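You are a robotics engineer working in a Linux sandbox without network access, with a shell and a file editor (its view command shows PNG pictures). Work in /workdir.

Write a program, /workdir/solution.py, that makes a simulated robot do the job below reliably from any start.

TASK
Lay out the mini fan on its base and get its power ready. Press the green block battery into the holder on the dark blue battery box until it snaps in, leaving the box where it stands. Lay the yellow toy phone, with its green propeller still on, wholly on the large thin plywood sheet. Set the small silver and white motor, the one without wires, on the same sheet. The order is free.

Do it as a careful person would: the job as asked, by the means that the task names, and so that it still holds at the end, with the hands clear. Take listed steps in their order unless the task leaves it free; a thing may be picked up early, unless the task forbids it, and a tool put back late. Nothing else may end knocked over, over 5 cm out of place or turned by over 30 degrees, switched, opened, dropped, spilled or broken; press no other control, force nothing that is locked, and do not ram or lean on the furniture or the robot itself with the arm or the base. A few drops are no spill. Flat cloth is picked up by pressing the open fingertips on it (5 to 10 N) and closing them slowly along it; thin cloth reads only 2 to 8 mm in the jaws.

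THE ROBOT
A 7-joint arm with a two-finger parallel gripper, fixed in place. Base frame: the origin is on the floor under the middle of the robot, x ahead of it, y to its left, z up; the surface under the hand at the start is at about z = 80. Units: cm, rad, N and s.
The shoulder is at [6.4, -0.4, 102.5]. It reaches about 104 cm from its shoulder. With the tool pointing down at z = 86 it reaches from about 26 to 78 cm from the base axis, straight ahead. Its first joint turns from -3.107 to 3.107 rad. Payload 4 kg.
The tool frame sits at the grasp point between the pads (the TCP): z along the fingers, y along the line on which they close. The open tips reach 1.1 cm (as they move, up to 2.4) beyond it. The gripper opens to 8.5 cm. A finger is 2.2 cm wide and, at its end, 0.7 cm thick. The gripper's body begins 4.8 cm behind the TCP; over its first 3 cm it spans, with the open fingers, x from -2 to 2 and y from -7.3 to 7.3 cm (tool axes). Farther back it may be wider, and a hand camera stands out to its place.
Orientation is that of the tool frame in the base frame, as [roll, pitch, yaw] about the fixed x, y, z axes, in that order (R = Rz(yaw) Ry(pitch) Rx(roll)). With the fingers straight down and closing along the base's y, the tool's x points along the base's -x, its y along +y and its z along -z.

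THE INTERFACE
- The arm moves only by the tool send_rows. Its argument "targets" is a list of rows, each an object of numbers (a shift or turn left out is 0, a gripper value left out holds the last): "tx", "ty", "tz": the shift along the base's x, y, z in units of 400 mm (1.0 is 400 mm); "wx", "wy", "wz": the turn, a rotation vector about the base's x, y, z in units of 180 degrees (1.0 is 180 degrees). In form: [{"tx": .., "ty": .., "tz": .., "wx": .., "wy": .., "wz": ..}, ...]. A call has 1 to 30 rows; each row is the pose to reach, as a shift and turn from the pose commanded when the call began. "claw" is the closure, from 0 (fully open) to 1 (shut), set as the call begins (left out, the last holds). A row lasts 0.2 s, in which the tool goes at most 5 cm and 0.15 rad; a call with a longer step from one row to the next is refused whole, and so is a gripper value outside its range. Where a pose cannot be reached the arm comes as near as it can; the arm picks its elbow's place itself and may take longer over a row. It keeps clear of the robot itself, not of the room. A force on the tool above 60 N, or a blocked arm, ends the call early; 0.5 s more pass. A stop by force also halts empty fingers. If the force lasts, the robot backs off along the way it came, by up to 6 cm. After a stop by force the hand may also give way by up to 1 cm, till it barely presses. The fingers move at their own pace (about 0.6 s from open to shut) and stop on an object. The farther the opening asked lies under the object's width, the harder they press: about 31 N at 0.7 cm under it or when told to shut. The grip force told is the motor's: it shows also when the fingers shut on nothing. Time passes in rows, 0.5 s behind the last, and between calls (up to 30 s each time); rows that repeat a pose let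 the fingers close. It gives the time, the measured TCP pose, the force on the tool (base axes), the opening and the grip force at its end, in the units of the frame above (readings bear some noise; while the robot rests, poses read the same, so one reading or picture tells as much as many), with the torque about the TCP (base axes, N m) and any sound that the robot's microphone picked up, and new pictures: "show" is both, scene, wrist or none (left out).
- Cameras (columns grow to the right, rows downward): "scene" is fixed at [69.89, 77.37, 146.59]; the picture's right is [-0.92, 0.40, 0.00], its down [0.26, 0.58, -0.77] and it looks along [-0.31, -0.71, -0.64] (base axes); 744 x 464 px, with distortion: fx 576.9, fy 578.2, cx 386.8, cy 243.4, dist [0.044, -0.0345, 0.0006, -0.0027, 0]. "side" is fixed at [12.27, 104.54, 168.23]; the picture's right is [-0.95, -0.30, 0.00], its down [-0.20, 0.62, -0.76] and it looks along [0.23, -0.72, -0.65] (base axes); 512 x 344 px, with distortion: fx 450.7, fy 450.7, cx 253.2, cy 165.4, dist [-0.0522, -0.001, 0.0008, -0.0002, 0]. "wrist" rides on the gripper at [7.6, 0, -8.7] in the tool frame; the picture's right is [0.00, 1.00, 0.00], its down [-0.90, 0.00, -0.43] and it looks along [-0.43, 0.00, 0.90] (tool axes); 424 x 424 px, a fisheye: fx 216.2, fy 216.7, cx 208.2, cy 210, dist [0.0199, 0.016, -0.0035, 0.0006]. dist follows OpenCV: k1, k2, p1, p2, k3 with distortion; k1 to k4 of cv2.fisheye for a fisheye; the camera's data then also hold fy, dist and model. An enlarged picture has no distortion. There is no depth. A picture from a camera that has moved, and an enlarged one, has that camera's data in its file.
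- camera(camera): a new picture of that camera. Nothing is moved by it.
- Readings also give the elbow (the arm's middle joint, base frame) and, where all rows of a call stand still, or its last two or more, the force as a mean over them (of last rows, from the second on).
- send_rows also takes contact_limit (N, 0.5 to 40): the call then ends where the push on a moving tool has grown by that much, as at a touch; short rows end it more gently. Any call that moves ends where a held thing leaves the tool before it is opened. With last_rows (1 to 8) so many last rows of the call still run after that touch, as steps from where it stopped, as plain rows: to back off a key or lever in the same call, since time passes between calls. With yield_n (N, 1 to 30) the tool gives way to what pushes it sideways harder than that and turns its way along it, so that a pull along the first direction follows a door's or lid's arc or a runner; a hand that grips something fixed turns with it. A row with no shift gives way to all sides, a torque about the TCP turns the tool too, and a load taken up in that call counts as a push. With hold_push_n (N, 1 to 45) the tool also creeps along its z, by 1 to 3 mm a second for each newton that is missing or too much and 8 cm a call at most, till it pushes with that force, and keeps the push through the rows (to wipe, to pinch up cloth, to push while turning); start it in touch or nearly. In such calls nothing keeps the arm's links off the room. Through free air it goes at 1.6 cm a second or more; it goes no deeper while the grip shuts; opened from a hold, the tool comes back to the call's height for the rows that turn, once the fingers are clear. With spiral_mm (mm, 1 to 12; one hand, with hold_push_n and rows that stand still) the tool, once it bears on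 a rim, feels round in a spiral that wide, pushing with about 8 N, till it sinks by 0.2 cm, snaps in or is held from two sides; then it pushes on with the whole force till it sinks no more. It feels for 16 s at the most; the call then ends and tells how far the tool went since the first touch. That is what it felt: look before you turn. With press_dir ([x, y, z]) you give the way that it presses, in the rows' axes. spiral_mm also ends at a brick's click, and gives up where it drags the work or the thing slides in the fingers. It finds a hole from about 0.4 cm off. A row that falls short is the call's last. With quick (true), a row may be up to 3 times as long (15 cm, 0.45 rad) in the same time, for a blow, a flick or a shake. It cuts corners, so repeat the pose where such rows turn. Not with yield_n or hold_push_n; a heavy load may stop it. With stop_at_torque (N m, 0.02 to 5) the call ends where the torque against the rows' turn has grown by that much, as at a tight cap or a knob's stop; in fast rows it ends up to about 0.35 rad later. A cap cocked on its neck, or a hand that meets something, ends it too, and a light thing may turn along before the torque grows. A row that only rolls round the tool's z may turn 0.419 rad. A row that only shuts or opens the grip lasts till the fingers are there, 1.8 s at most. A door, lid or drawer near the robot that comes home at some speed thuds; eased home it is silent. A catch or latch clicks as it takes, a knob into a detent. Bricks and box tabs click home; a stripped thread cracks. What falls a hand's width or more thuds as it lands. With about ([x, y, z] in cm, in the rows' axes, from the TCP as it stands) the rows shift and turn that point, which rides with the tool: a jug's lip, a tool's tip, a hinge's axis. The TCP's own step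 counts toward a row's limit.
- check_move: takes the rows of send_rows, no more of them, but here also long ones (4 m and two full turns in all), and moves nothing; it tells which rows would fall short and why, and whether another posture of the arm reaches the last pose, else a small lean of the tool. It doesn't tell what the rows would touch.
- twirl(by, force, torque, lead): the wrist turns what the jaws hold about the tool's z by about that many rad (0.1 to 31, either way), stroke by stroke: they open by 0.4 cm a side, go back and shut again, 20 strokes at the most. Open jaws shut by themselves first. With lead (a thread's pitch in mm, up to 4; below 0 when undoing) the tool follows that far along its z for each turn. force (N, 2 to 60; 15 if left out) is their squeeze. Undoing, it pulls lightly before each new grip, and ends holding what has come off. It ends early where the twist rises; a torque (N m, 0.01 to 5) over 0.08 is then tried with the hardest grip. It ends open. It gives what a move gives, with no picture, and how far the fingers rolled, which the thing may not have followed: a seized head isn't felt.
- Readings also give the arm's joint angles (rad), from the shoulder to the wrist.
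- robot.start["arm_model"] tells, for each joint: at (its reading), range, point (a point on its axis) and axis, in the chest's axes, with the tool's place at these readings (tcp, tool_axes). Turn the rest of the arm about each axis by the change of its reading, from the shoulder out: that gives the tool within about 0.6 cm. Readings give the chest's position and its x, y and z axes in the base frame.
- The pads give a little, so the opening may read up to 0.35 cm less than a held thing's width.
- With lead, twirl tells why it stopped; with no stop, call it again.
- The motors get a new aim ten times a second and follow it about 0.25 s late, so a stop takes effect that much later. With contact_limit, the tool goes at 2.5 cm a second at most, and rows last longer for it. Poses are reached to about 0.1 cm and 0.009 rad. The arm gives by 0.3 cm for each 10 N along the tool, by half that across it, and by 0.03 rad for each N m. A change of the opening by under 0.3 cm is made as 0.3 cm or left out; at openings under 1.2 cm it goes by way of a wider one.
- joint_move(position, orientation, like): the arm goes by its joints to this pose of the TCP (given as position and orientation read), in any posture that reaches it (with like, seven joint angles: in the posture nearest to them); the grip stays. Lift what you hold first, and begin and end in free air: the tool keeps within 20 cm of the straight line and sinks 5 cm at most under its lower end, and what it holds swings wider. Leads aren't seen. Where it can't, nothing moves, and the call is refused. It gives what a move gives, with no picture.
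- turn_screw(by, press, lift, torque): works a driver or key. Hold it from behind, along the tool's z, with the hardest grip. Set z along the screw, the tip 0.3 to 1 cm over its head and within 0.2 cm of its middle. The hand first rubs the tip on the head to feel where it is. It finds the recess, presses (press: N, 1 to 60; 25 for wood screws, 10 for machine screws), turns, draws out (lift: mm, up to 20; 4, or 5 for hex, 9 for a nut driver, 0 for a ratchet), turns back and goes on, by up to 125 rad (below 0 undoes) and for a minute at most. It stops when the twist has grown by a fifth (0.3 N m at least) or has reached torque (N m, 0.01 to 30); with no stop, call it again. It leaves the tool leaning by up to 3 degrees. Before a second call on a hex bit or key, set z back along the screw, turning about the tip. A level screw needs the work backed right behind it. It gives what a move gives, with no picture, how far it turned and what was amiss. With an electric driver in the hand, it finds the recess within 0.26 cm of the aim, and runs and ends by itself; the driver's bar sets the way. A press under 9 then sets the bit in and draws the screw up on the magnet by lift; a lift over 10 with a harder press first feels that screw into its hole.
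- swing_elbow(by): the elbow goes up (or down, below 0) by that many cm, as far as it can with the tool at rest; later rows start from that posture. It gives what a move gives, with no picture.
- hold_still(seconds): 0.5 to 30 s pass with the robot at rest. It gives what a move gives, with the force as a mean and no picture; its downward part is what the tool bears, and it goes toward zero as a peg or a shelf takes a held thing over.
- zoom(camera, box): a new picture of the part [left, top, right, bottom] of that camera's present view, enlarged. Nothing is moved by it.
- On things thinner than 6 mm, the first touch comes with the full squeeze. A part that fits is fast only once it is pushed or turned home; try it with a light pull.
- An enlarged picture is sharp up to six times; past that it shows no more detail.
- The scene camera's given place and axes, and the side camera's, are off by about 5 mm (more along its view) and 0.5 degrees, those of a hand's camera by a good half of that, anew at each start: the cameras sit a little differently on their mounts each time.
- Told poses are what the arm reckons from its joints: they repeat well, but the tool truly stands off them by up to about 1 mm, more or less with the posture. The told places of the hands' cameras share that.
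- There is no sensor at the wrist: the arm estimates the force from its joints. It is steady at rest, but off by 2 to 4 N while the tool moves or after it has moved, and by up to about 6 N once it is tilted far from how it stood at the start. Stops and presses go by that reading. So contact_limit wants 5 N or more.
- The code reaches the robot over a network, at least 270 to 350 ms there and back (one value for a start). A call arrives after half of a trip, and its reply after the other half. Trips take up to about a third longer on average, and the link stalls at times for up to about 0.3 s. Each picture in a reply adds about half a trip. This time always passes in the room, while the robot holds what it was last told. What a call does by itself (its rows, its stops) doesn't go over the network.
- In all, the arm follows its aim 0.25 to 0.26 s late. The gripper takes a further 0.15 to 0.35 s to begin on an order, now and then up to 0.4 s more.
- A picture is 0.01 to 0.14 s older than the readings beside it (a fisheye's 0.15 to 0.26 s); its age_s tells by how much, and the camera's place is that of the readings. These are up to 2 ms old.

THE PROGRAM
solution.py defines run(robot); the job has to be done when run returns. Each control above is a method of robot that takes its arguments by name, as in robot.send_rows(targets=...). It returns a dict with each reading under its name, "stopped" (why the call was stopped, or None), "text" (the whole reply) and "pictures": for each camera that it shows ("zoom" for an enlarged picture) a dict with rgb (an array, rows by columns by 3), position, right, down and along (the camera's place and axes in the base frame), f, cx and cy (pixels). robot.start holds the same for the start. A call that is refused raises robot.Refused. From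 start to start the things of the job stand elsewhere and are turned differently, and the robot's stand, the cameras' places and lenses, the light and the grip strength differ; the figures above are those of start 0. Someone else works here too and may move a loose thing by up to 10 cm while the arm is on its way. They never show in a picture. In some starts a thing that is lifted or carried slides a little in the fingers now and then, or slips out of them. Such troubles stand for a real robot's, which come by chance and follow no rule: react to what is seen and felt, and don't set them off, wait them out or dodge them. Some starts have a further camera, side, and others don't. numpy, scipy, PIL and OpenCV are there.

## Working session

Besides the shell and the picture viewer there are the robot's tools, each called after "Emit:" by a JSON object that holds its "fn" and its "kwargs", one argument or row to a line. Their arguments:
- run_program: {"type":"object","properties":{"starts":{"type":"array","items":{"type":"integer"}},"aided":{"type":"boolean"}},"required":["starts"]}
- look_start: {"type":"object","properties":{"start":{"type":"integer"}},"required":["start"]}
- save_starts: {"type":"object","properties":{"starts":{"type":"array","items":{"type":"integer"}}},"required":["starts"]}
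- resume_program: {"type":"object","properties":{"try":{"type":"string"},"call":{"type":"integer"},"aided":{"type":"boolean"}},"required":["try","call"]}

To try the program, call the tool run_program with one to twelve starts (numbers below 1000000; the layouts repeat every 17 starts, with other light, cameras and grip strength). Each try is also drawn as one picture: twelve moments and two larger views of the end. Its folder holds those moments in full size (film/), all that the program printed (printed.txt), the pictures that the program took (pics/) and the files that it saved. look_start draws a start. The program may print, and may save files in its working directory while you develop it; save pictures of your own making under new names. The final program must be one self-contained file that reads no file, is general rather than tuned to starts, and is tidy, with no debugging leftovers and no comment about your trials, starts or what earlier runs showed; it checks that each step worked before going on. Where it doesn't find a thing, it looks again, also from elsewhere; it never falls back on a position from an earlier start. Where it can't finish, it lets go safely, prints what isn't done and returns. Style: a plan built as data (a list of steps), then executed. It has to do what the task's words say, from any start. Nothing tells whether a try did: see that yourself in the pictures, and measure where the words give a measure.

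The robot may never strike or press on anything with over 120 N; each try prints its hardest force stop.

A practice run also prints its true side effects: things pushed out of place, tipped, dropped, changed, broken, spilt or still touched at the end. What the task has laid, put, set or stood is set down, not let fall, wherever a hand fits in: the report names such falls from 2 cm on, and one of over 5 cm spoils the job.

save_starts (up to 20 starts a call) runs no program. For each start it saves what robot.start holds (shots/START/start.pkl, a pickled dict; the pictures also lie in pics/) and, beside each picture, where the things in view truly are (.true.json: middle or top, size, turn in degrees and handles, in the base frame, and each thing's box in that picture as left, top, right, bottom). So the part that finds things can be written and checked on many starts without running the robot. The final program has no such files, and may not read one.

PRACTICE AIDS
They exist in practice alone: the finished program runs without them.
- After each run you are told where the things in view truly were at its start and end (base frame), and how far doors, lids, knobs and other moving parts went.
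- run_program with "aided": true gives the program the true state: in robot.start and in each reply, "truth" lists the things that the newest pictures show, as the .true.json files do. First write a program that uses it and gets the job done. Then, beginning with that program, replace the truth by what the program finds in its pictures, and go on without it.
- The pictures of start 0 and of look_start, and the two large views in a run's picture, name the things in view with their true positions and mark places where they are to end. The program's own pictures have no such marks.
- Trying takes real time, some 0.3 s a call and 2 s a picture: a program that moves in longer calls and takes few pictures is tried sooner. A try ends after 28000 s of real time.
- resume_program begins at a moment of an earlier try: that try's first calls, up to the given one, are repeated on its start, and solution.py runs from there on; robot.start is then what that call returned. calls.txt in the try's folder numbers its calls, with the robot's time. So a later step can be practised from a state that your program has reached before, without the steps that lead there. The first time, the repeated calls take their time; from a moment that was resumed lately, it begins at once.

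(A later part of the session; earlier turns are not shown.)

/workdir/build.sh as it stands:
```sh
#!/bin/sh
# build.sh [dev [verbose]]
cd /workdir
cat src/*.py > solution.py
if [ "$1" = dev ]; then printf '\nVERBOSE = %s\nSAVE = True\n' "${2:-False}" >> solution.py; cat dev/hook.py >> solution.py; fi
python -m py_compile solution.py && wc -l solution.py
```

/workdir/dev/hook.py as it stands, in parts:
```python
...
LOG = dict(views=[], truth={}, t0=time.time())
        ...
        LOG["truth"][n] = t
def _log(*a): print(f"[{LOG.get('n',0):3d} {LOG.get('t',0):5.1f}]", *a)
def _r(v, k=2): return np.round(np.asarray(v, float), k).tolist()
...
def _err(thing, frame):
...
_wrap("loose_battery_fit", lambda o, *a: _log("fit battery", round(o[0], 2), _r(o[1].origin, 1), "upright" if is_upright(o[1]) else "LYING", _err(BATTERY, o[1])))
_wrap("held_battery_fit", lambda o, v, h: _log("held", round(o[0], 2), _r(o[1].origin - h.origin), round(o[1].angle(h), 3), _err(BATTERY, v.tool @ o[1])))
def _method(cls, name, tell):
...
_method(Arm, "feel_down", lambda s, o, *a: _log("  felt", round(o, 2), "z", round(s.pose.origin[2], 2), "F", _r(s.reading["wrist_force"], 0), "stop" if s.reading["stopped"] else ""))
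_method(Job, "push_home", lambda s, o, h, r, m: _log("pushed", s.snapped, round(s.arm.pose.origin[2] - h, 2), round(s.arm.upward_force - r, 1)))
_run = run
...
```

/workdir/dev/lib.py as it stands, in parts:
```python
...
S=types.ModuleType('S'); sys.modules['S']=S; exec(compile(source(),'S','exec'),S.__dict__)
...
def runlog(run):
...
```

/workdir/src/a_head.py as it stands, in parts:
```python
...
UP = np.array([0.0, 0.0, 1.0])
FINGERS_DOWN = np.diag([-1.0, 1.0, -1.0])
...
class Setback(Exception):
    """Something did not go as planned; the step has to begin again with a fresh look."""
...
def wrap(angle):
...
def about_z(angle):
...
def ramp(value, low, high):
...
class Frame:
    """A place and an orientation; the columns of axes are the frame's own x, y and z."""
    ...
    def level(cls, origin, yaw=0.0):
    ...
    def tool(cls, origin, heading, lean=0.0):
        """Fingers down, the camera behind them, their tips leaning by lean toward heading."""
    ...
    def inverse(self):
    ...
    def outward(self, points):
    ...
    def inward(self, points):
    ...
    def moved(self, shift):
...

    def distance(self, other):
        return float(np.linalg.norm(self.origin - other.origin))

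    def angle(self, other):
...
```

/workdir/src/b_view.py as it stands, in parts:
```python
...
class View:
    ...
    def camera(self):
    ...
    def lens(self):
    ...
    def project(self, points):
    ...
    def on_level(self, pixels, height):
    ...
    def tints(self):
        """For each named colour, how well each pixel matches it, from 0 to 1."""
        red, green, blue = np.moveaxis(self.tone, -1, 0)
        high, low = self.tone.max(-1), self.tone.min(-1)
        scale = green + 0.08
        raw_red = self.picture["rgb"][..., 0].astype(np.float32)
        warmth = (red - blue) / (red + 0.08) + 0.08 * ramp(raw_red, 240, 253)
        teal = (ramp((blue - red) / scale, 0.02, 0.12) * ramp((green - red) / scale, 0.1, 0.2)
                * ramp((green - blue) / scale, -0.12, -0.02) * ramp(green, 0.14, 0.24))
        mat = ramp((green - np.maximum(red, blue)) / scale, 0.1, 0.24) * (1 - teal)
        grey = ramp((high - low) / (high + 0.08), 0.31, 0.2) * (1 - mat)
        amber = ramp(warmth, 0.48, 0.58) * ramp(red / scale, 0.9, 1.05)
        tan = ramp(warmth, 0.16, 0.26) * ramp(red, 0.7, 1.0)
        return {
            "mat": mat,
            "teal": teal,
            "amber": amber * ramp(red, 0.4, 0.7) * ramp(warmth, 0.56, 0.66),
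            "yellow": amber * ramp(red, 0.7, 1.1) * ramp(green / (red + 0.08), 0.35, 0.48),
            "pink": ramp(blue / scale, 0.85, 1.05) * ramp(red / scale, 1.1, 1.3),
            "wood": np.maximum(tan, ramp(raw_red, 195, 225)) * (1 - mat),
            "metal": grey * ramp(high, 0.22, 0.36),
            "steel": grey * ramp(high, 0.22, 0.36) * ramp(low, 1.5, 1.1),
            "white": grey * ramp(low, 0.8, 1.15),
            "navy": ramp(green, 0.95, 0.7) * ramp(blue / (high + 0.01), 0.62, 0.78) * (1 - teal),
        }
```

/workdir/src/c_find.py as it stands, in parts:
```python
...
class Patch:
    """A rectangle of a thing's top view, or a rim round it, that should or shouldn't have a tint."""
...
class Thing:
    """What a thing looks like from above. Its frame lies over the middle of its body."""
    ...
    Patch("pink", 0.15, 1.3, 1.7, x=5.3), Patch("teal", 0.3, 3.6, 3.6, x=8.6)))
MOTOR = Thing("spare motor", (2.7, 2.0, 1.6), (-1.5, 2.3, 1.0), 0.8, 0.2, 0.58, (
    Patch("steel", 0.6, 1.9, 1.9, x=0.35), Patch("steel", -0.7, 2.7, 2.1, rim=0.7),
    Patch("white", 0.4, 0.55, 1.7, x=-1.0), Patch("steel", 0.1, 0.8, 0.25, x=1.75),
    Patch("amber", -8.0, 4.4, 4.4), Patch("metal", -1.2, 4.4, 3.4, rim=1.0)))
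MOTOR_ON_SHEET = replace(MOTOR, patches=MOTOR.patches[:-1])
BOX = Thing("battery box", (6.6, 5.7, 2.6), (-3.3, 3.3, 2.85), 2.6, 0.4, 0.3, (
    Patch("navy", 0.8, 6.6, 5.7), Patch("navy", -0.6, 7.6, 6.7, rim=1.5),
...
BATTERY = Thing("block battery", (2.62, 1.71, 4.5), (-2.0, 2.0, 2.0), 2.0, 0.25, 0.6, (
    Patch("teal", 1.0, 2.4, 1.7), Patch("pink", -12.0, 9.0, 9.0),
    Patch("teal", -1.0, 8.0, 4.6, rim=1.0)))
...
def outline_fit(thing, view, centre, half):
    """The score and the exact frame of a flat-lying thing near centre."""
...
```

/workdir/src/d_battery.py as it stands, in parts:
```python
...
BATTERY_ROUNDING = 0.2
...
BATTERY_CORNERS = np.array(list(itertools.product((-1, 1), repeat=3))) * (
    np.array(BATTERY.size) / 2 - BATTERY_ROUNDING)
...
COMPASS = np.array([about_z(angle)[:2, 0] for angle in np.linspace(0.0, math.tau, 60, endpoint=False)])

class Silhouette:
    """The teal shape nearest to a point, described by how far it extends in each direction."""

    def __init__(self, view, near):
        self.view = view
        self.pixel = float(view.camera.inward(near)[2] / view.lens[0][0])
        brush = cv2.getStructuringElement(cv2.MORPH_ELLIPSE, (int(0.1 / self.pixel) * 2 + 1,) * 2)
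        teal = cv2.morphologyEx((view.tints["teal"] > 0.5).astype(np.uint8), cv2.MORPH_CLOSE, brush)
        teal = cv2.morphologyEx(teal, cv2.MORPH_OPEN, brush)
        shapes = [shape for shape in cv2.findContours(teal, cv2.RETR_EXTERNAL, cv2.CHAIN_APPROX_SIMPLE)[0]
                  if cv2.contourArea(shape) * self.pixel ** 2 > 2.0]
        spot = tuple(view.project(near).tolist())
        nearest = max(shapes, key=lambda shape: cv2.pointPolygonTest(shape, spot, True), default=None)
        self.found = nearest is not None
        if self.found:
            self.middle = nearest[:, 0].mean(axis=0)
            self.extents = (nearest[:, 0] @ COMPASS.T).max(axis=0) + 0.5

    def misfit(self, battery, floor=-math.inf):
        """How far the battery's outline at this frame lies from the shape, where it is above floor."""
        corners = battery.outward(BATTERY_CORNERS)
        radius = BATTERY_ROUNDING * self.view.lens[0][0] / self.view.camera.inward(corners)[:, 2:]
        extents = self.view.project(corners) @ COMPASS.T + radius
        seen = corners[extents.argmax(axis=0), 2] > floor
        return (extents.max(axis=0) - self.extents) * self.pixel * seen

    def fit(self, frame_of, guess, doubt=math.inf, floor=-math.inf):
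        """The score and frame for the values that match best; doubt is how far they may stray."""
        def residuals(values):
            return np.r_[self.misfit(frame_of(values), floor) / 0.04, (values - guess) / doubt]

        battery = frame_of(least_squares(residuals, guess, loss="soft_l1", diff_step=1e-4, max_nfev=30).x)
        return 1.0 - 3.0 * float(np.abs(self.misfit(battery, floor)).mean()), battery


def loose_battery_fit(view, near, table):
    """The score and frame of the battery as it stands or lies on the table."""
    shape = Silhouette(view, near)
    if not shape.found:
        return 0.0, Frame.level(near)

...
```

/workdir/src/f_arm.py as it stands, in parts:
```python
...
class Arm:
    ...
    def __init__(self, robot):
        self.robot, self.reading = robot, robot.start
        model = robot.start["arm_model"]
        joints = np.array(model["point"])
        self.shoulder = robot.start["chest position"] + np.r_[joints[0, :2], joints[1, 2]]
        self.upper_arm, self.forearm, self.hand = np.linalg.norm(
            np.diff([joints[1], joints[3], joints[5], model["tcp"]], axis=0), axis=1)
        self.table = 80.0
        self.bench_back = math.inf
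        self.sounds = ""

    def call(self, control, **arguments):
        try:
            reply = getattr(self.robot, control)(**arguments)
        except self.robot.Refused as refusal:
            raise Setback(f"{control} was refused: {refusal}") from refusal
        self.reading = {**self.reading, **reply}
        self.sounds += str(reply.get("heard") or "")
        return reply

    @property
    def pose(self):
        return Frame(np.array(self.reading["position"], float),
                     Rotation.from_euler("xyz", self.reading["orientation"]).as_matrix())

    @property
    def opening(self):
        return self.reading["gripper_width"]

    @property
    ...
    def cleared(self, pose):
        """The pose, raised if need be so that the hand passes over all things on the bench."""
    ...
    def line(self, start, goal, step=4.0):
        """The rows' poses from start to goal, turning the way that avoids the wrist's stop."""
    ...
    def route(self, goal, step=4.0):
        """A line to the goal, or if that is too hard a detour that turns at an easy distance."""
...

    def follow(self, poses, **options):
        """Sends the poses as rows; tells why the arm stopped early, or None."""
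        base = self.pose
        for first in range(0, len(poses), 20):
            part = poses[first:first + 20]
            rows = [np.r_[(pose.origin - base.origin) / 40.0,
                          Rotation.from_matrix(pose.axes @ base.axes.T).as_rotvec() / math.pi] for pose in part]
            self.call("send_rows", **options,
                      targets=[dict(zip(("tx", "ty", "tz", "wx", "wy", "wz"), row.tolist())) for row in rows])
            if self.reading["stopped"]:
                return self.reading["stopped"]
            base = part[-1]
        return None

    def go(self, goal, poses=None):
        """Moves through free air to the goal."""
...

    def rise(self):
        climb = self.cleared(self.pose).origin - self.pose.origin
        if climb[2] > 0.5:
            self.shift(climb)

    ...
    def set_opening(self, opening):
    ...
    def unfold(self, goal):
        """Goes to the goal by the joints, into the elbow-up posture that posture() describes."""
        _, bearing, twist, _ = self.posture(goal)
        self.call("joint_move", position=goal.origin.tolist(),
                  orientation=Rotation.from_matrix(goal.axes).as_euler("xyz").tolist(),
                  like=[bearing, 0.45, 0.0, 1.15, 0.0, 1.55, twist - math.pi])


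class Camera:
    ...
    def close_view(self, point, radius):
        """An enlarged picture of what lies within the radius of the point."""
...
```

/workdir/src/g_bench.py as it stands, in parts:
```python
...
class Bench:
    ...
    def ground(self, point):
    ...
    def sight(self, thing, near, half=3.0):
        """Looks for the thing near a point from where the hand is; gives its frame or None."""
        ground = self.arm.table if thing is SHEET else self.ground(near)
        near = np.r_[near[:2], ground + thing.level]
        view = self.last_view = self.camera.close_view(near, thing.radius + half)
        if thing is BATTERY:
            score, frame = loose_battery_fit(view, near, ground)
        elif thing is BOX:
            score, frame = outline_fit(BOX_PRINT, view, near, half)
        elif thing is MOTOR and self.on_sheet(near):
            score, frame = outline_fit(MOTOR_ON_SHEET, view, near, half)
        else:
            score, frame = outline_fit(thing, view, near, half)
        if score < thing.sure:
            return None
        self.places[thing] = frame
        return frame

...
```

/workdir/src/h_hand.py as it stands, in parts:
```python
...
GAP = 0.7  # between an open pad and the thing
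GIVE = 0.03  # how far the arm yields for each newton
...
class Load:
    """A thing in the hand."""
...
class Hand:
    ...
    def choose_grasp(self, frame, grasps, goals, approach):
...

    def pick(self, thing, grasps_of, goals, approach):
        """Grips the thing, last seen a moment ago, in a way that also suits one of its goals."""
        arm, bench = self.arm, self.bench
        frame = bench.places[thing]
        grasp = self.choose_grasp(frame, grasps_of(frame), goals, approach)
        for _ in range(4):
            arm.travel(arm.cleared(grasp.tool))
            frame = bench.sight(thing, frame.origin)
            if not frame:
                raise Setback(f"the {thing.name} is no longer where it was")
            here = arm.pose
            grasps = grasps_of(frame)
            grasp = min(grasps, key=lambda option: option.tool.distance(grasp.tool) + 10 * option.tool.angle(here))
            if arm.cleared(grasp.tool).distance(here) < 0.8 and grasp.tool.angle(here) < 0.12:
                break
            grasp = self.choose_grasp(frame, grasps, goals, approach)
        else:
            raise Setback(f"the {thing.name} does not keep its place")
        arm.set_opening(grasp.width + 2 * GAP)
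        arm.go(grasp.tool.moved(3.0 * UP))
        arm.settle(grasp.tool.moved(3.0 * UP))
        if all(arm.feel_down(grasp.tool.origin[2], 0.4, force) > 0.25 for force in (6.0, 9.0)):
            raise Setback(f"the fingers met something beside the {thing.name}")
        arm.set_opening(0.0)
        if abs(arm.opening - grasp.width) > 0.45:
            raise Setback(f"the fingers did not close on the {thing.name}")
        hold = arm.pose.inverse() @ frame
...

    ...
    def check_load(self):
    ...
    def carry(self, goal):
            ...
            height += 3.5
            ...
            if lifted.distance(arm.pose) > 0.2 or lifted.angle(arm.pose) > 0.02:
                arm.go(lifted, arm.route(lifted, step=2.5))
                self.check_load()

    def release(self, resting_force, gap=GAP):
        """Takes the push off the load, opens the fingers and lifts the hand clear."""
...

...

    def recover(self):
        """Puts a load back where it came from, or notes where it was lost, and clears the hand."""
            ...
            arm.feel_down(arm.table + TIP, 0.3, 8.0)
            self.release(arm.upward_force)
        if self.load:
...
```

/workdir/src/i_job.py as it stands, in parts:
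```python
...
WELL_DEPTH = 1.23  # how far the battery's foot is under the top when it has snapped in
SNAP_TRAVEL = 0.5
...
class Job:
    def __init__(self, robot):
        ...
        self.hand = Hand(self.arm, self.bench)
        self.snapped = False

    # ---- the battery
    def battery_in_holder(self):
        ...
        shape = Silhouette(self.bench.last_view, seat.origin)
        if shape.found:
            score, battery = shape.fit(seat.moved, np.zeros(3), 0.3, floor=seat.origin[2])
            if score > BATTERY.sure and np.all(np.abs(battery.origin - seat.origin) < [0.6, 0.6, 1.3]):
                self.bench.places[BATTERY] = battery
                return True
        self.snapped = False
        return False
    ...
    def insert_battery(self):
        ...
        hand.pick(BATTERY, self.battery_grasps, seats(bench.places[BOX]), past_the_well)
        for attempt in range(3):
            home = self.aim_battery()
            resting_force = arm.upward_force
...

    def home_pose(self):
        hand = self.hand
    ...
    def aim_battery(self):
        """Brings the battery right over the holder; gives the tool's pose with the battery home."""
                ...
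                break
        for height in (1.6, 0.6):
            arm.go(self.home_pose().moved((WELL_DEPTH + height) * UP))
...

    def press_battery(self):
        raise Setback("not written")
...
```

View /workdir/pics/a.png

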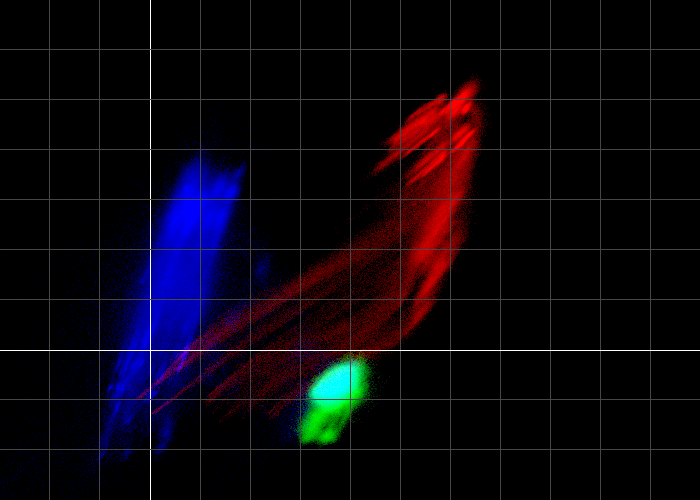

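```bash
cd /workdir && python - <<'E'
def sub(p,a,b):
    s=open(p).read(); assert a in s,(p,a); open(p,'w').write(s.replace(a,b))
def between(p,a,b,new):
    s=open(p).read(); i=s.index(a); j=s.index(b,i) if b else len(s); open(p,'w').write(s[:i]+new+s[j:])
between('src/b_view.py','        teal = (ramp','        mat = ramp','''        green_excess, blue_excess = (green - red) / scale, (blue - red) / scale
        teal = (ramp(blue_excess + 0.6 * green_excess, 0.25, 0.31) * ramp(green_excess, 0.2, 0.3)
                * ramp((green - blue) / scale, -0.12, -0.02) * ramp(green, 0.12, 0.2))
''')
sub('src/b_view.py','''            "teal": teal,
''','''            "teal": teal,
            "teal or glint": np.maximum(teal, (1 - mat) * ramp(green, 0.85, 1.0) * ramp(green_excess, 0.0, 0.04)),
''')
between('src/c_find.py','MOTOR = Thing','BOX = Thing','''MOTOR = Thing("spare motor", (2.7, 2.0, 1.6), (-1.5, 2.3, 1.0), 0.8, 0.2, 0.6, (
    Patch("metal", 0.7, 2.6, 1.9), Patch("metal", -0.7, 2.8, 2.1, rim=0.7),
    Patch("white", 0.25, 0.55, 1.7, x=-1.0), Patch("metal", 0.15, 0.7, 0.2, x=1.9),
    Patch("amber", -9.0, 4.6, 4.6), Patch("metal", -1.2, 4.8, 3.5, rim=1.0)))
MOTOR_ON_SHEET = replace(MOTOR, patches=(
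    Patch("metal", 0.4, 2.6, 1.9), Patch("wood", -0.4, 1.9, 1.9, x=0.35), Patch("wood", 0.4, 2.8, 2.1, rim=0.7),
    Patch("steel", -0.4, 2.8, 2.1, rim=0.7), Patch("white", 0.2, 0.55, 1.7, x=-1.0)))
''')
between('src/d_battery.py','class Silhouette',None,'''class Silhouette:
    """The shape of a tint nearest to a point, described by how far it extends in some directions."""

    def __init__(self, view, near, tint="teal", directions=COMPASS):
        self.view, self.directions = view, directions
        self.pixel = float(view.camera.inward(near)[2] / view.lens[0][0])
        brush = cv2.getStructuringElement(cv2.MORPH_ELLIPSE, (int(0.1 / self.pixel) * 2 + 1,) * 2)
        mask = cv2.morphologyEx((view.tints[tint] > 0.5).astype(np.uint8), cv2.MORPH_CLOSE, brush)
        mask = cv2.morphologyEx(mask, cv2.MORPH_OPEN, brush)
        shapes = [shape for shape in cv2.findContours(mask, cv2.RETR_EXTERNAL, cv2.CHAIN_APPROX_SIMPLE)[0]
                  if cv2.contourArea(shape) * self.pixel ** 2 > 2.0]
        spot = tuple(view.project(near).tolist())
        nearest = max(shapes, key=lambda shape: cv2.pointPolygonTest(shape, spot, True), default=None)
        self.rim = None if nearest is None else nearest[:, 0]

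    def misfit(self, battery, floor):
        """How far the battery's outline at this frame lies from the shape, where it is above floor."""
        corners = battery.outward(BATTERY_CORNERS)
        radius = BATTERY_ROUNDING * self.view.lens[0][0] / self.view.camera.inward(corners)[:, 2:]
        expected = self.view.project(corners) @ self.directions.T + radius
        found = (self.rim @ self.directions.T).max(axis=0) + 0.5
        return (expected.max(axis=0) - found) * self.pixel * (corners[expected.argmax(axis=0), 2] > floor)

    def fit(self, frame_of, guess, doubt=math.inf, floor=-math.inf):
        """The score and frame for the values that match best; doubt is how far they may stray."""
        if self.rim is None:
            return 0.0, frame_of(guess)

        def residuals(values):
            return np.r_[self.misfit(frame_of(values), floor) / 0.04, (values - guess) / doubt]

        battery = frame_of(least_squares(residuals, guess, loss="soft_l1", max_nfev=30).x)
        return 1.0 - 3.0 * float(np.abs(self.misfit(battery, floor)).mean()), battery


def loose_battery_fit(view, near, ground):
    """The score and frame of the battery as it stands or lies on the ground."""
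    def resting(axes, height):
        return lambda values: Frame(np.r_[values[:2], ground + height], about_z(values[2]) @ axes)

    fits = [(0.0, Frame.level(near))]
    for tint in ("teal", "teal or glint"):
        shape = Silhouette(view, near, tint)
        if shape.rim is not None:
            middle = (shape.rim.min(axis=0) + shape.rim.max(axis=0)) / 2
            fits += [shape.fit(resting(axes, height), np.r_[view.on_level(middle, ground + height)[:2], yaw])
                     for axes, height in STANCES for yaw in (0.4, 1.2, 2.0, 2.8)]
    return max(fits, key=lambda fit: fit[0])


def held_battery_fit(view, hold, doubt):
    """The score and the battery's frame in the tool's, from the edge of its foot.

    The rest of its outline is no guide, as the pads mirror it. doubt is how far it may have
    shifted ahead, aside and up.
    """
    battery = view.tool @ hold
    shape = Silhouette(view, battery.origin, directions=COMPASS[COMPASS[:, 1] < -0.4])
    score, battery = shape.fit(
        lambda shift: battery.moved(about_z(view.tool.yaw) @ shift), np.zeros(3), np.array(doubt))
    return score, view.tool.inverse() @ battery
''')
sub('src/a_head.py','''    def distance(self, other):''','''    def toward(self, other, share):
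        turn = Rotation.from_matrix(other.axes @ self.axes.T).as_rotvec()
        return Frame(self.origin + share * (other.origin - self.origin),
                     Rotation.from_rotvec(share * turn).as_matrix() @ self.axes)

    def distance(self, other):''')
p='src/f_arm.py'
sub(p,'''        self.sounds = ""
''','''        self.sounds = ""
        self.aim = self.pose  # the pose last commanded, which the next rows start from
''')
between(p,'    def follow','    def go(','''    def follow(self, poses, **options):
        """Sends the poses as rows; tells why the arm stopped early, or None."""
        for first in range(0, len(poses), 20):
            part = poses[first:first + 20]
            rows = [np.r_[(pose.origin - self.aim.origin) / 40.0,
                          Rotation.from_matrix(pose.axes @ self.aim.axes.T).as_rotvec() / math.pi] for pose in part]
            stopped = self.call("send_rows", **options, targets=[
                dict(zip(("tx", "ty", "tz", "wx", "wy", "wz"), row.tolist())) for row in rows])["stopped"]
            arrived = not stopped and self.pose.distance(part[-1]) < 0.25 and self.pose.angle(part[-1]) < 0.02
            self.aim = part[-1].toward(self.pose, 0.3) if arrived else self.pose
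            if stopped:
                return stopped
        return None

''')
between(p,'    def go(','    def rise','''    def go(self, goal, step=4.0):
        """Moves through free air to the goal."""
        stopped = self.follow(self.route(goal, step))
        if stopped:
            raise Setback(stopped)
        if self.pose.distance(goal) > 1.5 or self.pose.angle(goal) > 0.1:
            raise Setback("the arm fell short of its goal")

    def shift(self, offset, step=2.0, **options):
        return self.follow(self.line(self.aim, self.aim.moved(offset), step), **options)

    def feel_down(self, height, step, force=6.0):
        """Lowers the TCP to the height or until it meets the force; tells how far it stayed above."""
        self.shift((height - self.aim.origin[2]) * UP, step, contact_limit=force)
        return self.pose.origin[2] - height

''')
sub(p,'''twist - math.pi])
''','''twist - math.pi])
        self.aim = self.pose
''')
p='src/g_bench.py'
sub(p,'''        if score < thing.sure:
''','''        known = thing in self.places and self.places[thing].distance(frame) < 1.0
        if score < thing.sure * (0.7 if known else 1.0):
''')
p='src/h_hand.py'
between(p,'    def pick(','    @property\n    def holding','''    def close_in(self, thing, grasps_of, goals, approach):
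        """Brings the open fingers just over the thing, checking its place on the way; gives the grasp."""
        arm, bench = self.arm, self.bench
        frame = bench.places[thing]
        for _ in range(4):
            grasp = self.choose_grasp(frame, grasps_of(frame), goals, approach)
            arm.rise()
            for height in (arm.cleared(grasp.tool).origin[2] - grasp.tool.origin[2], 3.2):
                arm.go(grasp.tool.moved(height * UP))
                frame = bench.sight(thing, frame.origin)
                if not frame:
                    raise Setback(f"the {thing.name} is no longer where it was")
                planned = grasp.tool
                grasp = min(grasps_of(frame), key=lambda new: new.tool.distance(planned) + 10 * new.tool.angle(planned))
                if grasp.tool.distance(planned) > 0.8 or grasp.tool.angle(planned) > 0.2:
                    break
            else:
                arm.set_opening(grasp.width + 2 * GAP)
                arm.go(grasp.tool.moved(3.0 * UP))
                return grasp
        raise Setback(f"the {thing.name} does not keep its place")

    def pick(self, thing, grasps_of, goals, approach):
        """Grips the thing, last seen a moment ago, in a way that also suits one of its goals."""
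        arm = self.arm
        grasp = self.close_in(thing, grasps_of, goals, approach)
        if all(arm.feel_down(grasp.tool.origin[2], 0.4, force) > 0.25 for force in (6.0, 9.0)):
            raise Setback(f"the fingers met something beside the {thing.name}")
        arm.set_opening(0.0)
        if abs(arm.opening - grasp.width) > 0.45:
            raise Setback(f"the fingers did not close on the {thing.name}")
        frame = self.bench.places[thing]
        twist = wrap(arm.pose.yaw - grasp.tool.yaw)
        hold = arm.pose.inverse() @ replace(frame, axes=about_z(twist) @ frame.axes)
        self.load = Load(thing, hold.moved([0.0, -hold.origin[1], 0.0]), arm.opening, arm.pose)

''')
sub(p,"arm.go(lifted, arm.route(lifted, step=2.5))","arm.go(lifted, step=2.5)")
between(p,'    def release(','    def recover','''    def release(self, gap=GAP):
        """Takes any push off the load, opens the fingers and lifts the hand clear."""
        arm, load = self.arm, self.load
        if arm.upward_force > 7.0:
            arm.shift(GIVE * (arm.upward_force - 3.0) * UP)
        self.bench.places[load.thing] = arm.pose @ load.hold
        arm.set_opening(load.width + 2 * gap)
        self.load = None
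        arm.rise()

    def set_down(self, goal):
        """Lowers the load from over the goal until it rests, and lets go."""
        arm = self.arm
        arm.go(goal.moved(1.6 * UP))
        above = arm.feel_down(goal.origin[2] - 0.6, 0.2) - 0.6
        if above > 0.25 and self.holding:
            above = arm.feel_down(goal.origin[2] - 0.6, 0.15) - 0.6
        self.check_load()
        if above > 1.2:
            raise Setback(f"something is in the way under the {self.load.thing.name}")
        self.release()

''')
sub(p,"self.release(arm.upward_force)","self.release()")
p='src/i_job.py'
between(p,'        if shape.found:','        self.snapped = False\n        return False','''        score, battery = shape.fit(seat.moved, np.zeros(3), 0.3, floor=seat.origin[2])
        if score > BATTERY.sure and np.all(np.abs(battery.origin - seat.origin) < [0.6, 0.6, 1.3]):
            self.bench.places[BATTERY] = battery
            return True
''')
between(p,'        for attempt in range(3):\n            home','    def home_pose','''        self.check_hold(doubt=(0.5, 0.3, 0.01))
        home = self.aim_battery()
        self.push_home(home.origin[2], (7.0, 16.0, 28.0))
        hand.check_load()
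        if not self.snapped and arm.pose.origin[2] > home.origin[2] + SNAP_TRAVEL + 0.3:
            raise Setback("the battery did not find the holder")
        hand.release(gap=0.4)

    def check_hold(self, doubt):
        """Looks how the battery sits in the fingers."""
        load = self.hand.load
        view = self.camera.close_view(self.arm.pose.outward(load.hold.origin) - 1.5 * UP, 3.0)
        score, hold = held_battery_fit(view, load.hold, doubt)
        if score < BATTERY.sure:
            raise Setback("the battery sits askew in the fingers")
        self.hand.load = replace(load, hold=hold)

''')
between(p,'        for height in (1.6, 0.6):','    def press_battery','''        arm.go(self.home_pose().moved((WELL_DEPTH + 1.6) * UP))
        hand.check_load()
        self.check_hold(doubt=(0.1, 0.1, 0.3))
        home = self.home_pose()
        arm.go(home.moved((WELL_DEPTH + 0.5) * UP))
        return home

    def push_home(self, home_height, forces):
        """Pushes down with each of the forces in turn, until the snap is heard."""
        self.arm.sounds = ""
        for force in forces:
            self.arm.feel_down(home_height - 0.3 - GIVE * force, 0.15, force)
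            self.snapped = "snap" in self.arm.sounds
            if self.snapped:
                break

''')
p='dev/hook.py'
sub(p,"lambda o, v, h: _log(\"held\", round(o[0], 2), _r(o[1].origin - h.origin), round(o[1].angle(h), 3), _err(BATTERY, v.tool @ o[1]))","lambda o, v, h, d: _log(\"held\", round(o[0], 2), _r(o[1].origin - h.origin), _err(BATTERY, v.tool @ o[1]), 'dz', round((v.tool @ o[1]).origin[2] - 0.18 - LOG['truth'].get('green', {'centre': [0,0,0]})['centre'][2], 2))")
sub(p,'lambda s, o, h, r, m: _log("pushed", s.snapped, round(s.arm.pose.origin[2] - h, 2), round(s.arm.upward_force - r, 1))','lambda s, o, h, *a: _log("pushed", s.snapped, round(s.arm.pose.origin[2] - h, 2))')
E
python dev/t10.py; python dev/t4.py | cut -d'|' -f1,4,5,6
cat > dev/v.py <<'E'
from lib import *
L,V,O=runlog('009')
for n,c in ((123,[41.9,20.8,80.8]),(210,[49.9,21.2,80.8]),(212,[49.9,21.2,80.8])):
    sc,f=S.outline_fit(S.MOTOR,V[n],np.array(c),3); print(n,sc,f.origin,f.yaw)
h=S.Frame(np.array([0,0,2.17]),S.FINGERS_DOWN@S.about_z(np.pi/2))
for n in (38,40):
    sc,f=S.held_battery_fit(V[n],h,(.1,.1,.3)); print(sc,f.origin)
E
python dev/v.py
```

```text
[[ 1.    1.    2.    2.    5.    5.    6.    6.    7.    7.    8.    8.   10.   10.   12.   12.   14.   14.   15.   15.  ]
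 [ 0.02  0.03 -0.04  0.01 -0.02 -0.05 -0.01 -0.   -0.08 -0.06 -0.01  0.   -0.03 -0.03  0.   -0.01 -0.06 -0.02 -0.   -0.01]
 [-0.    0.02  0.01  0.01  0.1   0.07 -0.03  0.04 -0.09 -0.02 -0.06 -0.   -0.06 -0.03  0.01 -0.01  0.1   0.1   0.04  0.04]
 [ 0.17  0.17  0.17  0.17  0.16  0.16  0.16  0.16  0.29  0.29  0.27  0.27  0.27  0.27  0.17  0.17  0.14  0.14  0.2   0.2 ]
 [-0.09  0.07  0.66  0.21  0.51 -0.26  0.05 -0.18  0.34 -0.05 -0.15 -0.44  0.44 -0.06  0.41  0.35  0.61  0.44  0.16  0.3 ]
 [ 0.97  0.98  0.94  0.93  0.95  0.94  0.96  0.94  0.97  0.97  0.97  0.92  0.96  0.96  0.97  0.95  0.95  0.95  0.96  0.94]
 [ 0.2   0.17  0.16  0.14  0.17  0.18  0.18  0.17  0.18  0.17  0.17  0.14  0.17  0.16  0.19  0.18  0.18  0.17  0.14  0.14]]
1 0.28 0.31 | 2 0.3 0.31 | 5 0.3 0.24 | 6 0.28 0.26 | 7 0.29 0.37 | 8 0.3 0.32 | 10 0.29 0.22 | 12 0.28 0.39 | 14 0.3 0.27 | 15 0.3 0.2 |  1 | motor [0.84 0.82 0.  ] x0.74[53.  8.] | box [1.01 0.97 0.  ] x0.67[82.  7.] | battery [1. 1. 0.] x0.81[52. 21.] 6.0
 2 | motor [0.87 0.8  0.85] x0.74[58.  8.] | box [0.99 0.98 0.  ] x0.79[91. 48.] | battery [1. 1. 0.] x0.82[57. 20.] 6.0
 5 | motor [0.66 0.59 0.56] x0.60[52. 13.] | box [0.75 1.01 0.  ] x0.60[14. 26.] | battery [1. 1. 0.] x0.90[52. 26.] 6.1
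 6 | motor [0.54 0.59 0.49] x0.59[58. 13.] | box [0.94 0.95 0.  ] x0.77[19. 18.] | battery [1. 1. 0.] x0.91[56. 28.] 6.0
 7 | motor [0.7  0.55 0.59] x0.67[57. 13.] | box [0.81 1.   0.  ] x0.70[88. 13.] | battery [1. 1. 0.] x0.89[57. 25.] 5.9
 8 | motor [0.82 0.75 0.67] x0.61[26. 87.] | box [0.96 0.95 0.  ] x0.62[75. 57.] | battery [1.   0.99 0.  ] x0.85[62. 15.] 6.1
10 | motor [0.85 0.83 0.69] x0.65[63.  3.] | box [0.94 0.85 0.  ] x0.62[25. 15.] | battery [1. 1. 0.] x0.78[62. 14.] 6.0
12 | motor [0.75 0.7  0.71] x0.68[58.  8.] | box [1.   0.95 0.  ] x0.70[19. 17.] | battery [1. 1. 0.] x0.86[56. 21.] 6.0
14 | motor [0.89 0.86 0.6 ] x0.80[59. 59.] | box [0.99 0.98 0.  ] x0.69[19. 18.] | battery [1. 1. 0.] x0.80[56. 19.] 6.0
15 | motor [0.88 0.77 0.79] x0.75[ 85. -14.] | box [0.99 0.98 0.  ] x0.62[26. -6.] | battery [1. 1. 0.] x0.86[62. 19.] 6.1
 1 | motor 0.91 [-0.13  0.02] 1 | wired 0.36 [ 1.75 -0.11] -1 1.5
 2 | motor 0.92 [-0.07 -0.  ] 0 | wired 0.36 [ 1.72 -0.13] 1 1.5
 5 | motor 0.79 [-0.19 -0.09] 1 | wired 0.29 [ 1.83 -0.1 ] 180 1.5
 6 | motor 0.78 [-0.13 -0.06] 0 | wired 0.31 [ 1.75 -0.07] 2 1.5
 7 | motor 0.80 [-0.05 -0.05] 1 | wired 0.34 [0.09 0.06] 170 1.3
 8 | motor 0.88 [-0.06 -0.02] 0 | wired 0.36 [ 1.67 -0.04] -0 1.5
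10 | motor 0.93 [-0.01 -0.02] 0 | wired 0.33 [ 1.65 -0.02] -1 1.5
12 | motor 0.90 [-0.05 -0.06] 0 | wired 0.34 [ 1.71 -0.09] 1 1.6
14 | motor 0.94 [-0.17 -0.07] 0 | wired 0.36 [ 1.82 -0.07] -0 1.4
15 | motor 0.88 [-0.07 -0.1 ] -0 | wired 0.30 [ 1.82 -0.12] 1 1.5
123 0.9103164672851562 [41.9  20.97 80.8 ] -1.570367324420898
210 0.9298362731933594 [49.77 21.27 80.8 ] -3.0549359268483656
212 0.8172678351402283 [49.56 21.25 80.8 ] 0.05239444943396109
0.9913723076901221 [-0.02 -0.    2.16]
0.9916996110485885 [-0.04  0.07  2.1 ]
```

```bash
cd /workdir && python - <<'E'
p='dev/hook.py'; s=open(p).read()
s=s.replace('''def _log(*a): print(f"[{LOG.get('n',0):3d} {LOG.get('t',0):5.1f}]", *a)''','''_F = open("log.txt", "w"); _print = print
def _log(*a): _print(f"[{LOG.get('n',0):3d} {LOG.get('t',0):3.0f}]", *a, file=_F, flush=True)
def print(*a, **k): _log("!!", *a); _print(*a, **k)''')
open(p,'w').write(s)
E
./build.sh dev False
```

```text
1260 solution.py
```

Emit:
{"fn": "run_program", "kwargs": {
  "starts": [0,6,10,8],
  "aided": true
}}

```text
start 0: the program ran to its end; ended at 183 s after 103 calls; force stops 0; side effects: none; picture: runs/010_start0/film.png
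truly, at the start (base frame, cm): battery box middle [65.3, 6.8, 81.3], turned -160.0 degrees; toy phone bottle middle [56.8, 29.7, 81.0], turned 87.0 degrees; plywood sheet middle [42.2, 36.3, 80.3], turned -111.0 degrees; spare motor middle [42.0, 20.8, 80.8], turned -90.0 degrees; rechargeable block battery middle [44.0, 8.0, 82.4], turned -90.0 degrees; wood offcut middle [53.0, -14.0, 80.5], turned -75.0 degrees; sawn pine block middle [60.0, -8.5, 81.0], turned 5.0 degrees; wood offcut middle [51.5, -23.0, 80.5], turned -35.0 degrees; wired motor middle [57.5, 7.7, 80.8], turned 90.0 degrees; battery box switch middle [64.9, 8.0, 83.0], slid to -0.0 (shut 0.0, open 0.8); wood offcut middle [62.5, -22.0, 80.4], turned 5.0 degrees; red push-in terminal middle [63.4, 9.4, 80.9], turned to 0.0 degrees (shut 0.0, open 90.0); sanding block middle [56.0, -33.0, 81.5], turned -10.0 degrees; black push-in terminal middle [65.1, 10.0, 80.9], turned to -0.0 degrees (shut 0.0, open 90.0); rechargeable block battery middle [72.3, -9.5, 80.8], turned -78.0 degrees; rechargeable block battery middle [71.9, -14.8, 80.8], turned -98.0 degrees
truly, at the end (base frame, cm): battery box middle [65.3, 6.9, 81.3], turned -160.0 degrees; toy phone bottle middle [38.8, 35.1, 81.6], turned 101.0 degrees; plywood sheet middle [42.2, 36.3, 80.3], turned -111.0 degrees; spare motor middle [43.9, 30.1, 81.4], turned -91.0 degrees; white spare motor shaft middle [43.2, 28.4, 81.3], turned to -0.0 degrees (shut 0.0, open 360.0); notched wooden stick middle [64.8, 29.9, 80.9], turned -90.0 degrees; bottle top middle [87.1, 25.4, 113.5], turned -90.0 degrees; bottle top middle [87.1, 29.4, 113.5], turned -90.0 degrees; stalked bottle cap middle [40.9, 40.8, 81.6], turned -114.0 degrees;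 battery box switch middle [64.9, 8.1, 83.0], slid to 0.0 (shut 0.0, open 0.8); ringed propeller middle [41.8, 42.6, 82.2], turned 68.0 degrees; wired motor middle [57.5, 7.7, 80.8], turned 90.0 degrees; ringed propeller middle [87.6, 27.4, 105.4], turned -90.0 degrees; push-on toy wheel middle [87.1, 18.7, 105.5], turned -90.0 degrees; red push-in terminal middle [63.4, 9.5, 80.9], turned to 0.0 degrees (shut 0.0, open 90.0); rechargeable block battery middle [65.7, 5.8, 83.8], turned -160.0 degrees
truly, parts that move: battery box switch slides from 0 (shut) to 8 (open) mm: -0 at the start, -0 to -0 on the way, 0 at the end; red push-in terminal turns from 0 (shut) to 90 (open) degrees: 0 at the start, 0 to 0 on the way, 0 at the end; black push-in terminal turns from 0 (shut) to 90 (open) degrees: -0 at the start, -0 to -0 on the way, 0 at the end; wired motor shaft turns from 0 (shut) to 360 (open) degrees: 0 at the start, 0 to 0 on the way, 0 at the end; white spare motor shaft turns from 0 (shut) to 360 (open) degrees: -0 at the start, -0 to -0 on the way, -0 at the end; pinwheel pin turns from 0 (shut) to 360 (open) degrees: 0 at the start, 0 to 0.9 on the way, 0.9 at the end

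start 6: the program ran to its end; ended at 655 s after 327 calls; force stops 0; side effects: none; picture: runs/010_start6/film.png
truly, at the start (base frame, cm): battery box middle [51.0, 3.4, 81.3], turned -3.0 degrees; toy phone bottle middle [56.8, 34.7, 81.0], turned 87.0 degrees; plywood sheet middle [32.4, 68.9, 80.3], turned -57.0 degrees; spare motor middle [42.0, 25.8, 80.8], turned -90.0 degrees; battery box switch middle [51.0, 2.1, 83.0], slid to -0.0 (shut 0.0, open 0.8); rechargeable block battery middle [44.0, 13.0, 82.4], turned -90.0 degrees; wired motor middle [57.5, 12.7, 80.8], turned 90.0 degrees; sawn pine block middle [60.0, -3.5, 81.0], turned 5.0 degrees; wood offcut middle [53.0, -9.0, 80.5], turned -75.0 degrees; ringed propeller middle [56.9, 26.6, 81.6], turned -90.0 degrees; stalked bottle cap middle [57.1, 28.6, 81.0], turned 89.0 degrees; wood offcut middle [51.5, -18.0, 80.5], turned -35.0 degrees; rechargeable block battery middle [72.3, -4.5, 80.8], turned -78.0 degrees; wood offcut middle [62.5, -17.0, 80.4], turned 5.0 degrees; rechargeable block battery middle [71.9, -9.8, 80.8], turned -98.0 degrees; push-on toy wheel middle [87.2, 19.6, 105.5], turned -90.0 degrees
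truly, at the end (base frame, cm): battery box middle [51.0, 3.5, 81.3], turned -3.0 degrees; toy phone bottle middle [31.9, 64.5, 81.6], turned -128.0 degrees; plywood sheet middle [32.4, 68.9, 80.3], turned -57.0 degrees; spare motor middle [38.5, 66.8, 81.4], turned 51.0 degrees; wired motor middle [57.5, 12.7, 80.8], turned 90.0 degrees; rechargeable block battery middle [51.1, 4.6, 83.8], turned 177.0 degrees; bottle top middle [87.2, 30.3, 113.5], turned -90.0 degrees; notched wooden stick middle [64.8, 34.9, 80.9], turned -90.0 degrees; push-on toy wheel middle [87.2, 19.6, 105.5], turned -90.0 degrees; bottle top middle [87.2, 34.3, 113.5], turned -90.0 degrees; ringed propeller middle [87.7, 32.3, 105.4], turned -90.0 degrees; battery box switch middle [50.9, 2.2, 83.0], slid to 0.0 (shut 0.0, open 0.8); small push-on pulley middle [86.9, 13.1, 105.5], turned -90.0 degrees; aa battery middle [88.7, 13.3, 113.6], turned 0.0 degrees; medium push-on pulley middle [87.2, 8.9, 105.5], turned -90.0 degrees; bottle top middle [91.2, 30.3, 113.5], turned -90.0 degrees
truly, parts that move: battery box switch slides from 0 (shut) to 8 (open) mm: -0 at the start, -0 to -0 on the way, 0 at the end; black push-in terminal turns from 0 (shut) to 90 (open) degrees: 0 at the start, 0 to 0 on the way, 0 at the end; red push-in terminal turns from 0 (shut) to 90 (open) degrees: 0 at the start, 0 to 0 on the way, 0 at the end; pinwheel pin turns from 0 (shut) to 360 (open) degrees: 0 at the start, 0 to 0.5 on the way, 0.2 at the end; glue gun trigger slides from 0 (shut) to 12 (open) mm: -0 at the start, -0 to -0 on the way, -0 at the end; middle third parts cabinet drawer slides from 0 (shut) to 125 (open) mm: 0 at the start, 0 to 0 on the way, 0 at the end; bottom third parts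 cabinet drawer slides from 0 (shut) to 125 (open) mm: 0 at the start, 0 to 0 on the way, 0 at the end; bottom left parts cabinet drawer slides from 0 (shut) to 125 (open) mm: 0 at the start, 0 to 0 on the way, 0 at the end
Setback in 'lay the phone on the sheet': the toy phone was not found
Setback in 'lay the phone on the sheet': the toy phone was not found
Setback in 'lay the phone on the sheet': the toy phone was not found
Setback in 'lay the phone on the sheet': the toy phone was not found
Setback in 'set the motor on the sheet': stopped in row 8: the held thing left the tool; the commanded pose is now the measured one
Setback in 'lay the phone on the sheet': the toy phone was not found
Setback in 'lay the phone on the sheet': the toy phone was not found
Setback in 'lay the phone on the sheet': the toy phone was not found
Setback in 'lay the phone on the sheet': the toy phone was not found
Setback in 'lay the phone on the sheet': the toy phone was not found
Not done: lay the phone on the sheet

start 10: the program ran to its end; ended at 223 s after 119 calls; force stops 0; side effects: none; picture: runs/010_start10/film.png
truly, at the start (base frame, cm): battery box middle [84.7, -8.0, 81.3], turned -176.0 degrees; toy phone bottle middle [61.8, 24.7, 81.0], turned 87.0 degrees; plywood sheet middle [45.5, 50.5, 80.3], turned 27.0 degrees; spare motor middle [47.0, 15.8, 80.8], turned -90.0 degrees
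truly, at the end (base frame, cm): battery box middle [84.7, -8.0, 81.3], turned -176.0 degrees; toy phone bottle middle [49.7, 49.4, 81.6], turned -70.0 degrees; plywood sheet middle [45.5, 50.5, 80.3], turned 27.0 degrees; spare motor middle [43.8, 53.8, 81.4], turned 23.0 degrees; notched wooden stick middle [69.8, 24.9, 80.9], turned -90.0 degrees; rechargeable block battery middle [49.0, 3.0, 82.4], turned -90.0 degrees; ringed propeller middle [42.4, 45.9, 82.2], turned -154.0 degrees; stalked bottle cap middle [44.3, 46.6, 81.6], turned 24.0 degrees; wired motor middle [62.5, 2.7, 80.8], turned 90.0 degrees; bottle top middle [92.1, 24.4, 113.5], turned -90.0 degrees; bottle top middle [92.1, 20.4, 113.5], turned -90.0 degrees; ringed propeller middle [92.6, 22.4, 105.4], turned -90.0 degrees; white spare motor shaft middle [44.7, 52.2, 81.3], turned to -0.0 degrees (shut 0.0, open 360.0); blue motor lead middle [63.3, -0.6, 80.9]; push-on toy wheel middle [92.1, 13.7, 105.5], turned -90.0 degrees; push-on toy wheel middle [92.1, 9.7, 105.5], turned -90.0 degrees
truly, parts that move: middle second parts cabinet drawer slides from 0 (shut) to 125 (open) mm: 0 at the start, 0 to 0 on the way, 0 at the end; battery box switch slides from 0 (shut) to 8 (open) mm: -0 at the start, -0 to -0 on the way, -0 at the end; glue gun trigger slides from 0 (shut) to 12 (open) mm: -0 at the start, -0 to -0 on the way, -0 at the end; pinwheel pin turns from 0 (shut) to 360 (open) degrees: 0 at the start, 0 to 0.5 on the way, 0.4 at the end; white spare motor shaft turns from 0 (shut) to 360 (open) degrees: -0 at the start, -0 to -0 on the way, -0 at the end
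Setback in 'put the battery into the holder': there is no pose from which to look
Setback in 'put the battery into the holder': there is no pose from which to look
Setback in 'put the battery into the holder': there is no pose from which to look
Setback in 'put the battery into the holder': there is no pose from which to look
Setback in 'put the battery into the holder': there is no pose from which to look
Setback in 'put the battery into the holder': there is no pose from which to look
Setback in 'press the battery until it snaps in': not written
Setback in 'press the battery until it snaps in': not written
Setback in 'press the battery until it snaps in': not written
Setback in 'press the battery until it snaps in': not written
Setback in 'press the battery until it snaps in': not written
Setback in 'put the battery into the holder': there is no pose from which to look
Setback in 'put the battery into the holder': there is no pose from which to look
Setback in 'put the battery into the holder': there is no pose from which to look
Setback in 'put the battery into the holder': there is no pose from which to look
Setback in 'put the battery into the holder': there is no pose from which to look
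Setback in 'put the battery into the holder': there is no pose from which to look
Setback in 'press the battery until it snaps in': not written
Setback in 'press the battery until it snaps in': not written
Setback in 'press the battery until it snaps in': not written
Setback in 'press the battery until it snaps in': not written
Setback in 'press the battery until it snaps in': not written
Not done: put the battery into the holder
Not done: press the battery until it snaps in

start 8: the program ran to its end; ended at 399 s after 213 calls; force stops 0; side effects: none; picture: runs/010_start8/film.png
truly, at the start (base frame, cm): battery box middle [55.2, 2.8, 81.3], turned -74.0 degrees; toy phone bottle middle [61.8, 24.7, 81.0], turned 87.0 degrees; plywood sheet middle [35.7, 38.1, 80.3], turned -78.0 degrees; spare motor middle [47.0, 15.8, 80.8], turned -90.0 degrees; battery box switch middle [53.9, 2.4, 83.0], slid to -0.0 (shut 0.0, open 0.8); rechargeable block battery middle [49.0, 3.0, 82.4], turned -90.0 degrees; black push-in terminal middle [51.9, 2.8, 80.9], turned to -0.0 degrees (shut 0.0, open 90.0); red push-in terminal middle [52.4, 1.1, 80.9], turned to 0.0 degrees (shut 0.0, open 90.0); wired motor middle [62.5, 2.7, 80.8], turned 90.0 degrees; ringed propeller middle [61.9, 16.6, 81.6], turned -90.0 degrees; blue motor lead middle [63.3, -0.6, 80.9]; stalked bottle cap middle [62.1, 18.6, 81.0], turned 89.0 degrees; sawn pine block middle [65.0, -13.5, 81.0], turned 5.0 degrees; notched wooden stick middle [69.8, 24.9, 80.9], turned -90.0 degrees; wood offcut middle [58.0, -19.0, 80.5], turned -75.0 degrees; rechargeable block battery middle [77.3, -14.5, 80.8], turned -78.0 degrees
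truly, at the end (base frame, cm): battery box middle [55.2, 2.8, 81.3], turned -74.0 degrees; toy phone bottle middle [37.8, 41.7, 81.6], turned -145.0 degrees; plywood sheet middle [35.7, 38.1, 80.3], turned -78.0 degrees; spare motor middle [33.0, 32.2, 81.4], turned 34.0 degrees; ringed propeller middle [39.2, 33.8, 82.2], turned -74.0 degrees; stalked bottle cap middle [39.0, 35.8, 81.6], turned 112.0 degrees; rechargeable block battery middle [56.3, 3.1, 83.8], turned -74.0 degrees; white spare motor shaft middle [33.4, 30.4, 81.3], turned to -0.0 degrees (shut 0.0, open 360.0); notched wooden stick middle [69.8, 24.9, 80.9], turned -90.0 degrees; battery box switch middle [54.0, 2.4, 83.0], slid to -0.0 (shut 0.0, open 0.8); black push-in terminal middle [52.0, 2.8, 80.9], turned to 0.0 degrees (shut 0.0, open 90.0); red push-in terminal middle [52.5, 1.1, 80.9], turned to 0.0 degrees (shut 0.0, open 90.0); wired motor middle [62.5, 2.7, 80.8], turned 90.0 degrees; bottle top middle [92.2, 24.3, 113.5], turned -90.0 degrees; bottle top middle [92.2, 20.3, 113.5], turned -90.0 degrees; ringed propeller middle [92.7, 22.3, 105.4], turned -90.0 degrees
truly, parts that move: battery box switch slides from 0 (shut) to 8 (open) mm: -0 at the start, -0 to -0 on the way, -0 at the end; black push-in terminal turns from 0 (shut) to 90 (open) degrees: -0 at the start, -0 to -0 on the way, 0 at the end; red push-in terminal turns from 0 (shut) to 90 (open) degrees: 0 at the start, 0 to 0 on the way, 0 at the end; wired motor shaft turns from 0 (shut) to 360 (open) degrees: 0 at the start, 0 to 0 on the way, 0 at the end; white spare motor shaft turns from 0 (shut) to 360 (open) degrees: -0 at the start, -0 to -0 on the way, -0 at the end; pinwheel pin turns from 0 (shut)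 to 360 (open) degrees: 0 at the start, 0 to 5.6 on the way, 5.6 at the end
Setback in 'lay the phone on the sheet': the sheet is no longer where it was
Setback in 'lay the phone on the sheet': the sheet is no longer where it was
Setback in 'lay the phone on the sheet': the sheet is no longer where it was
Setback in 'lay the phone on the sheet': the sheet is no longer where it was
```

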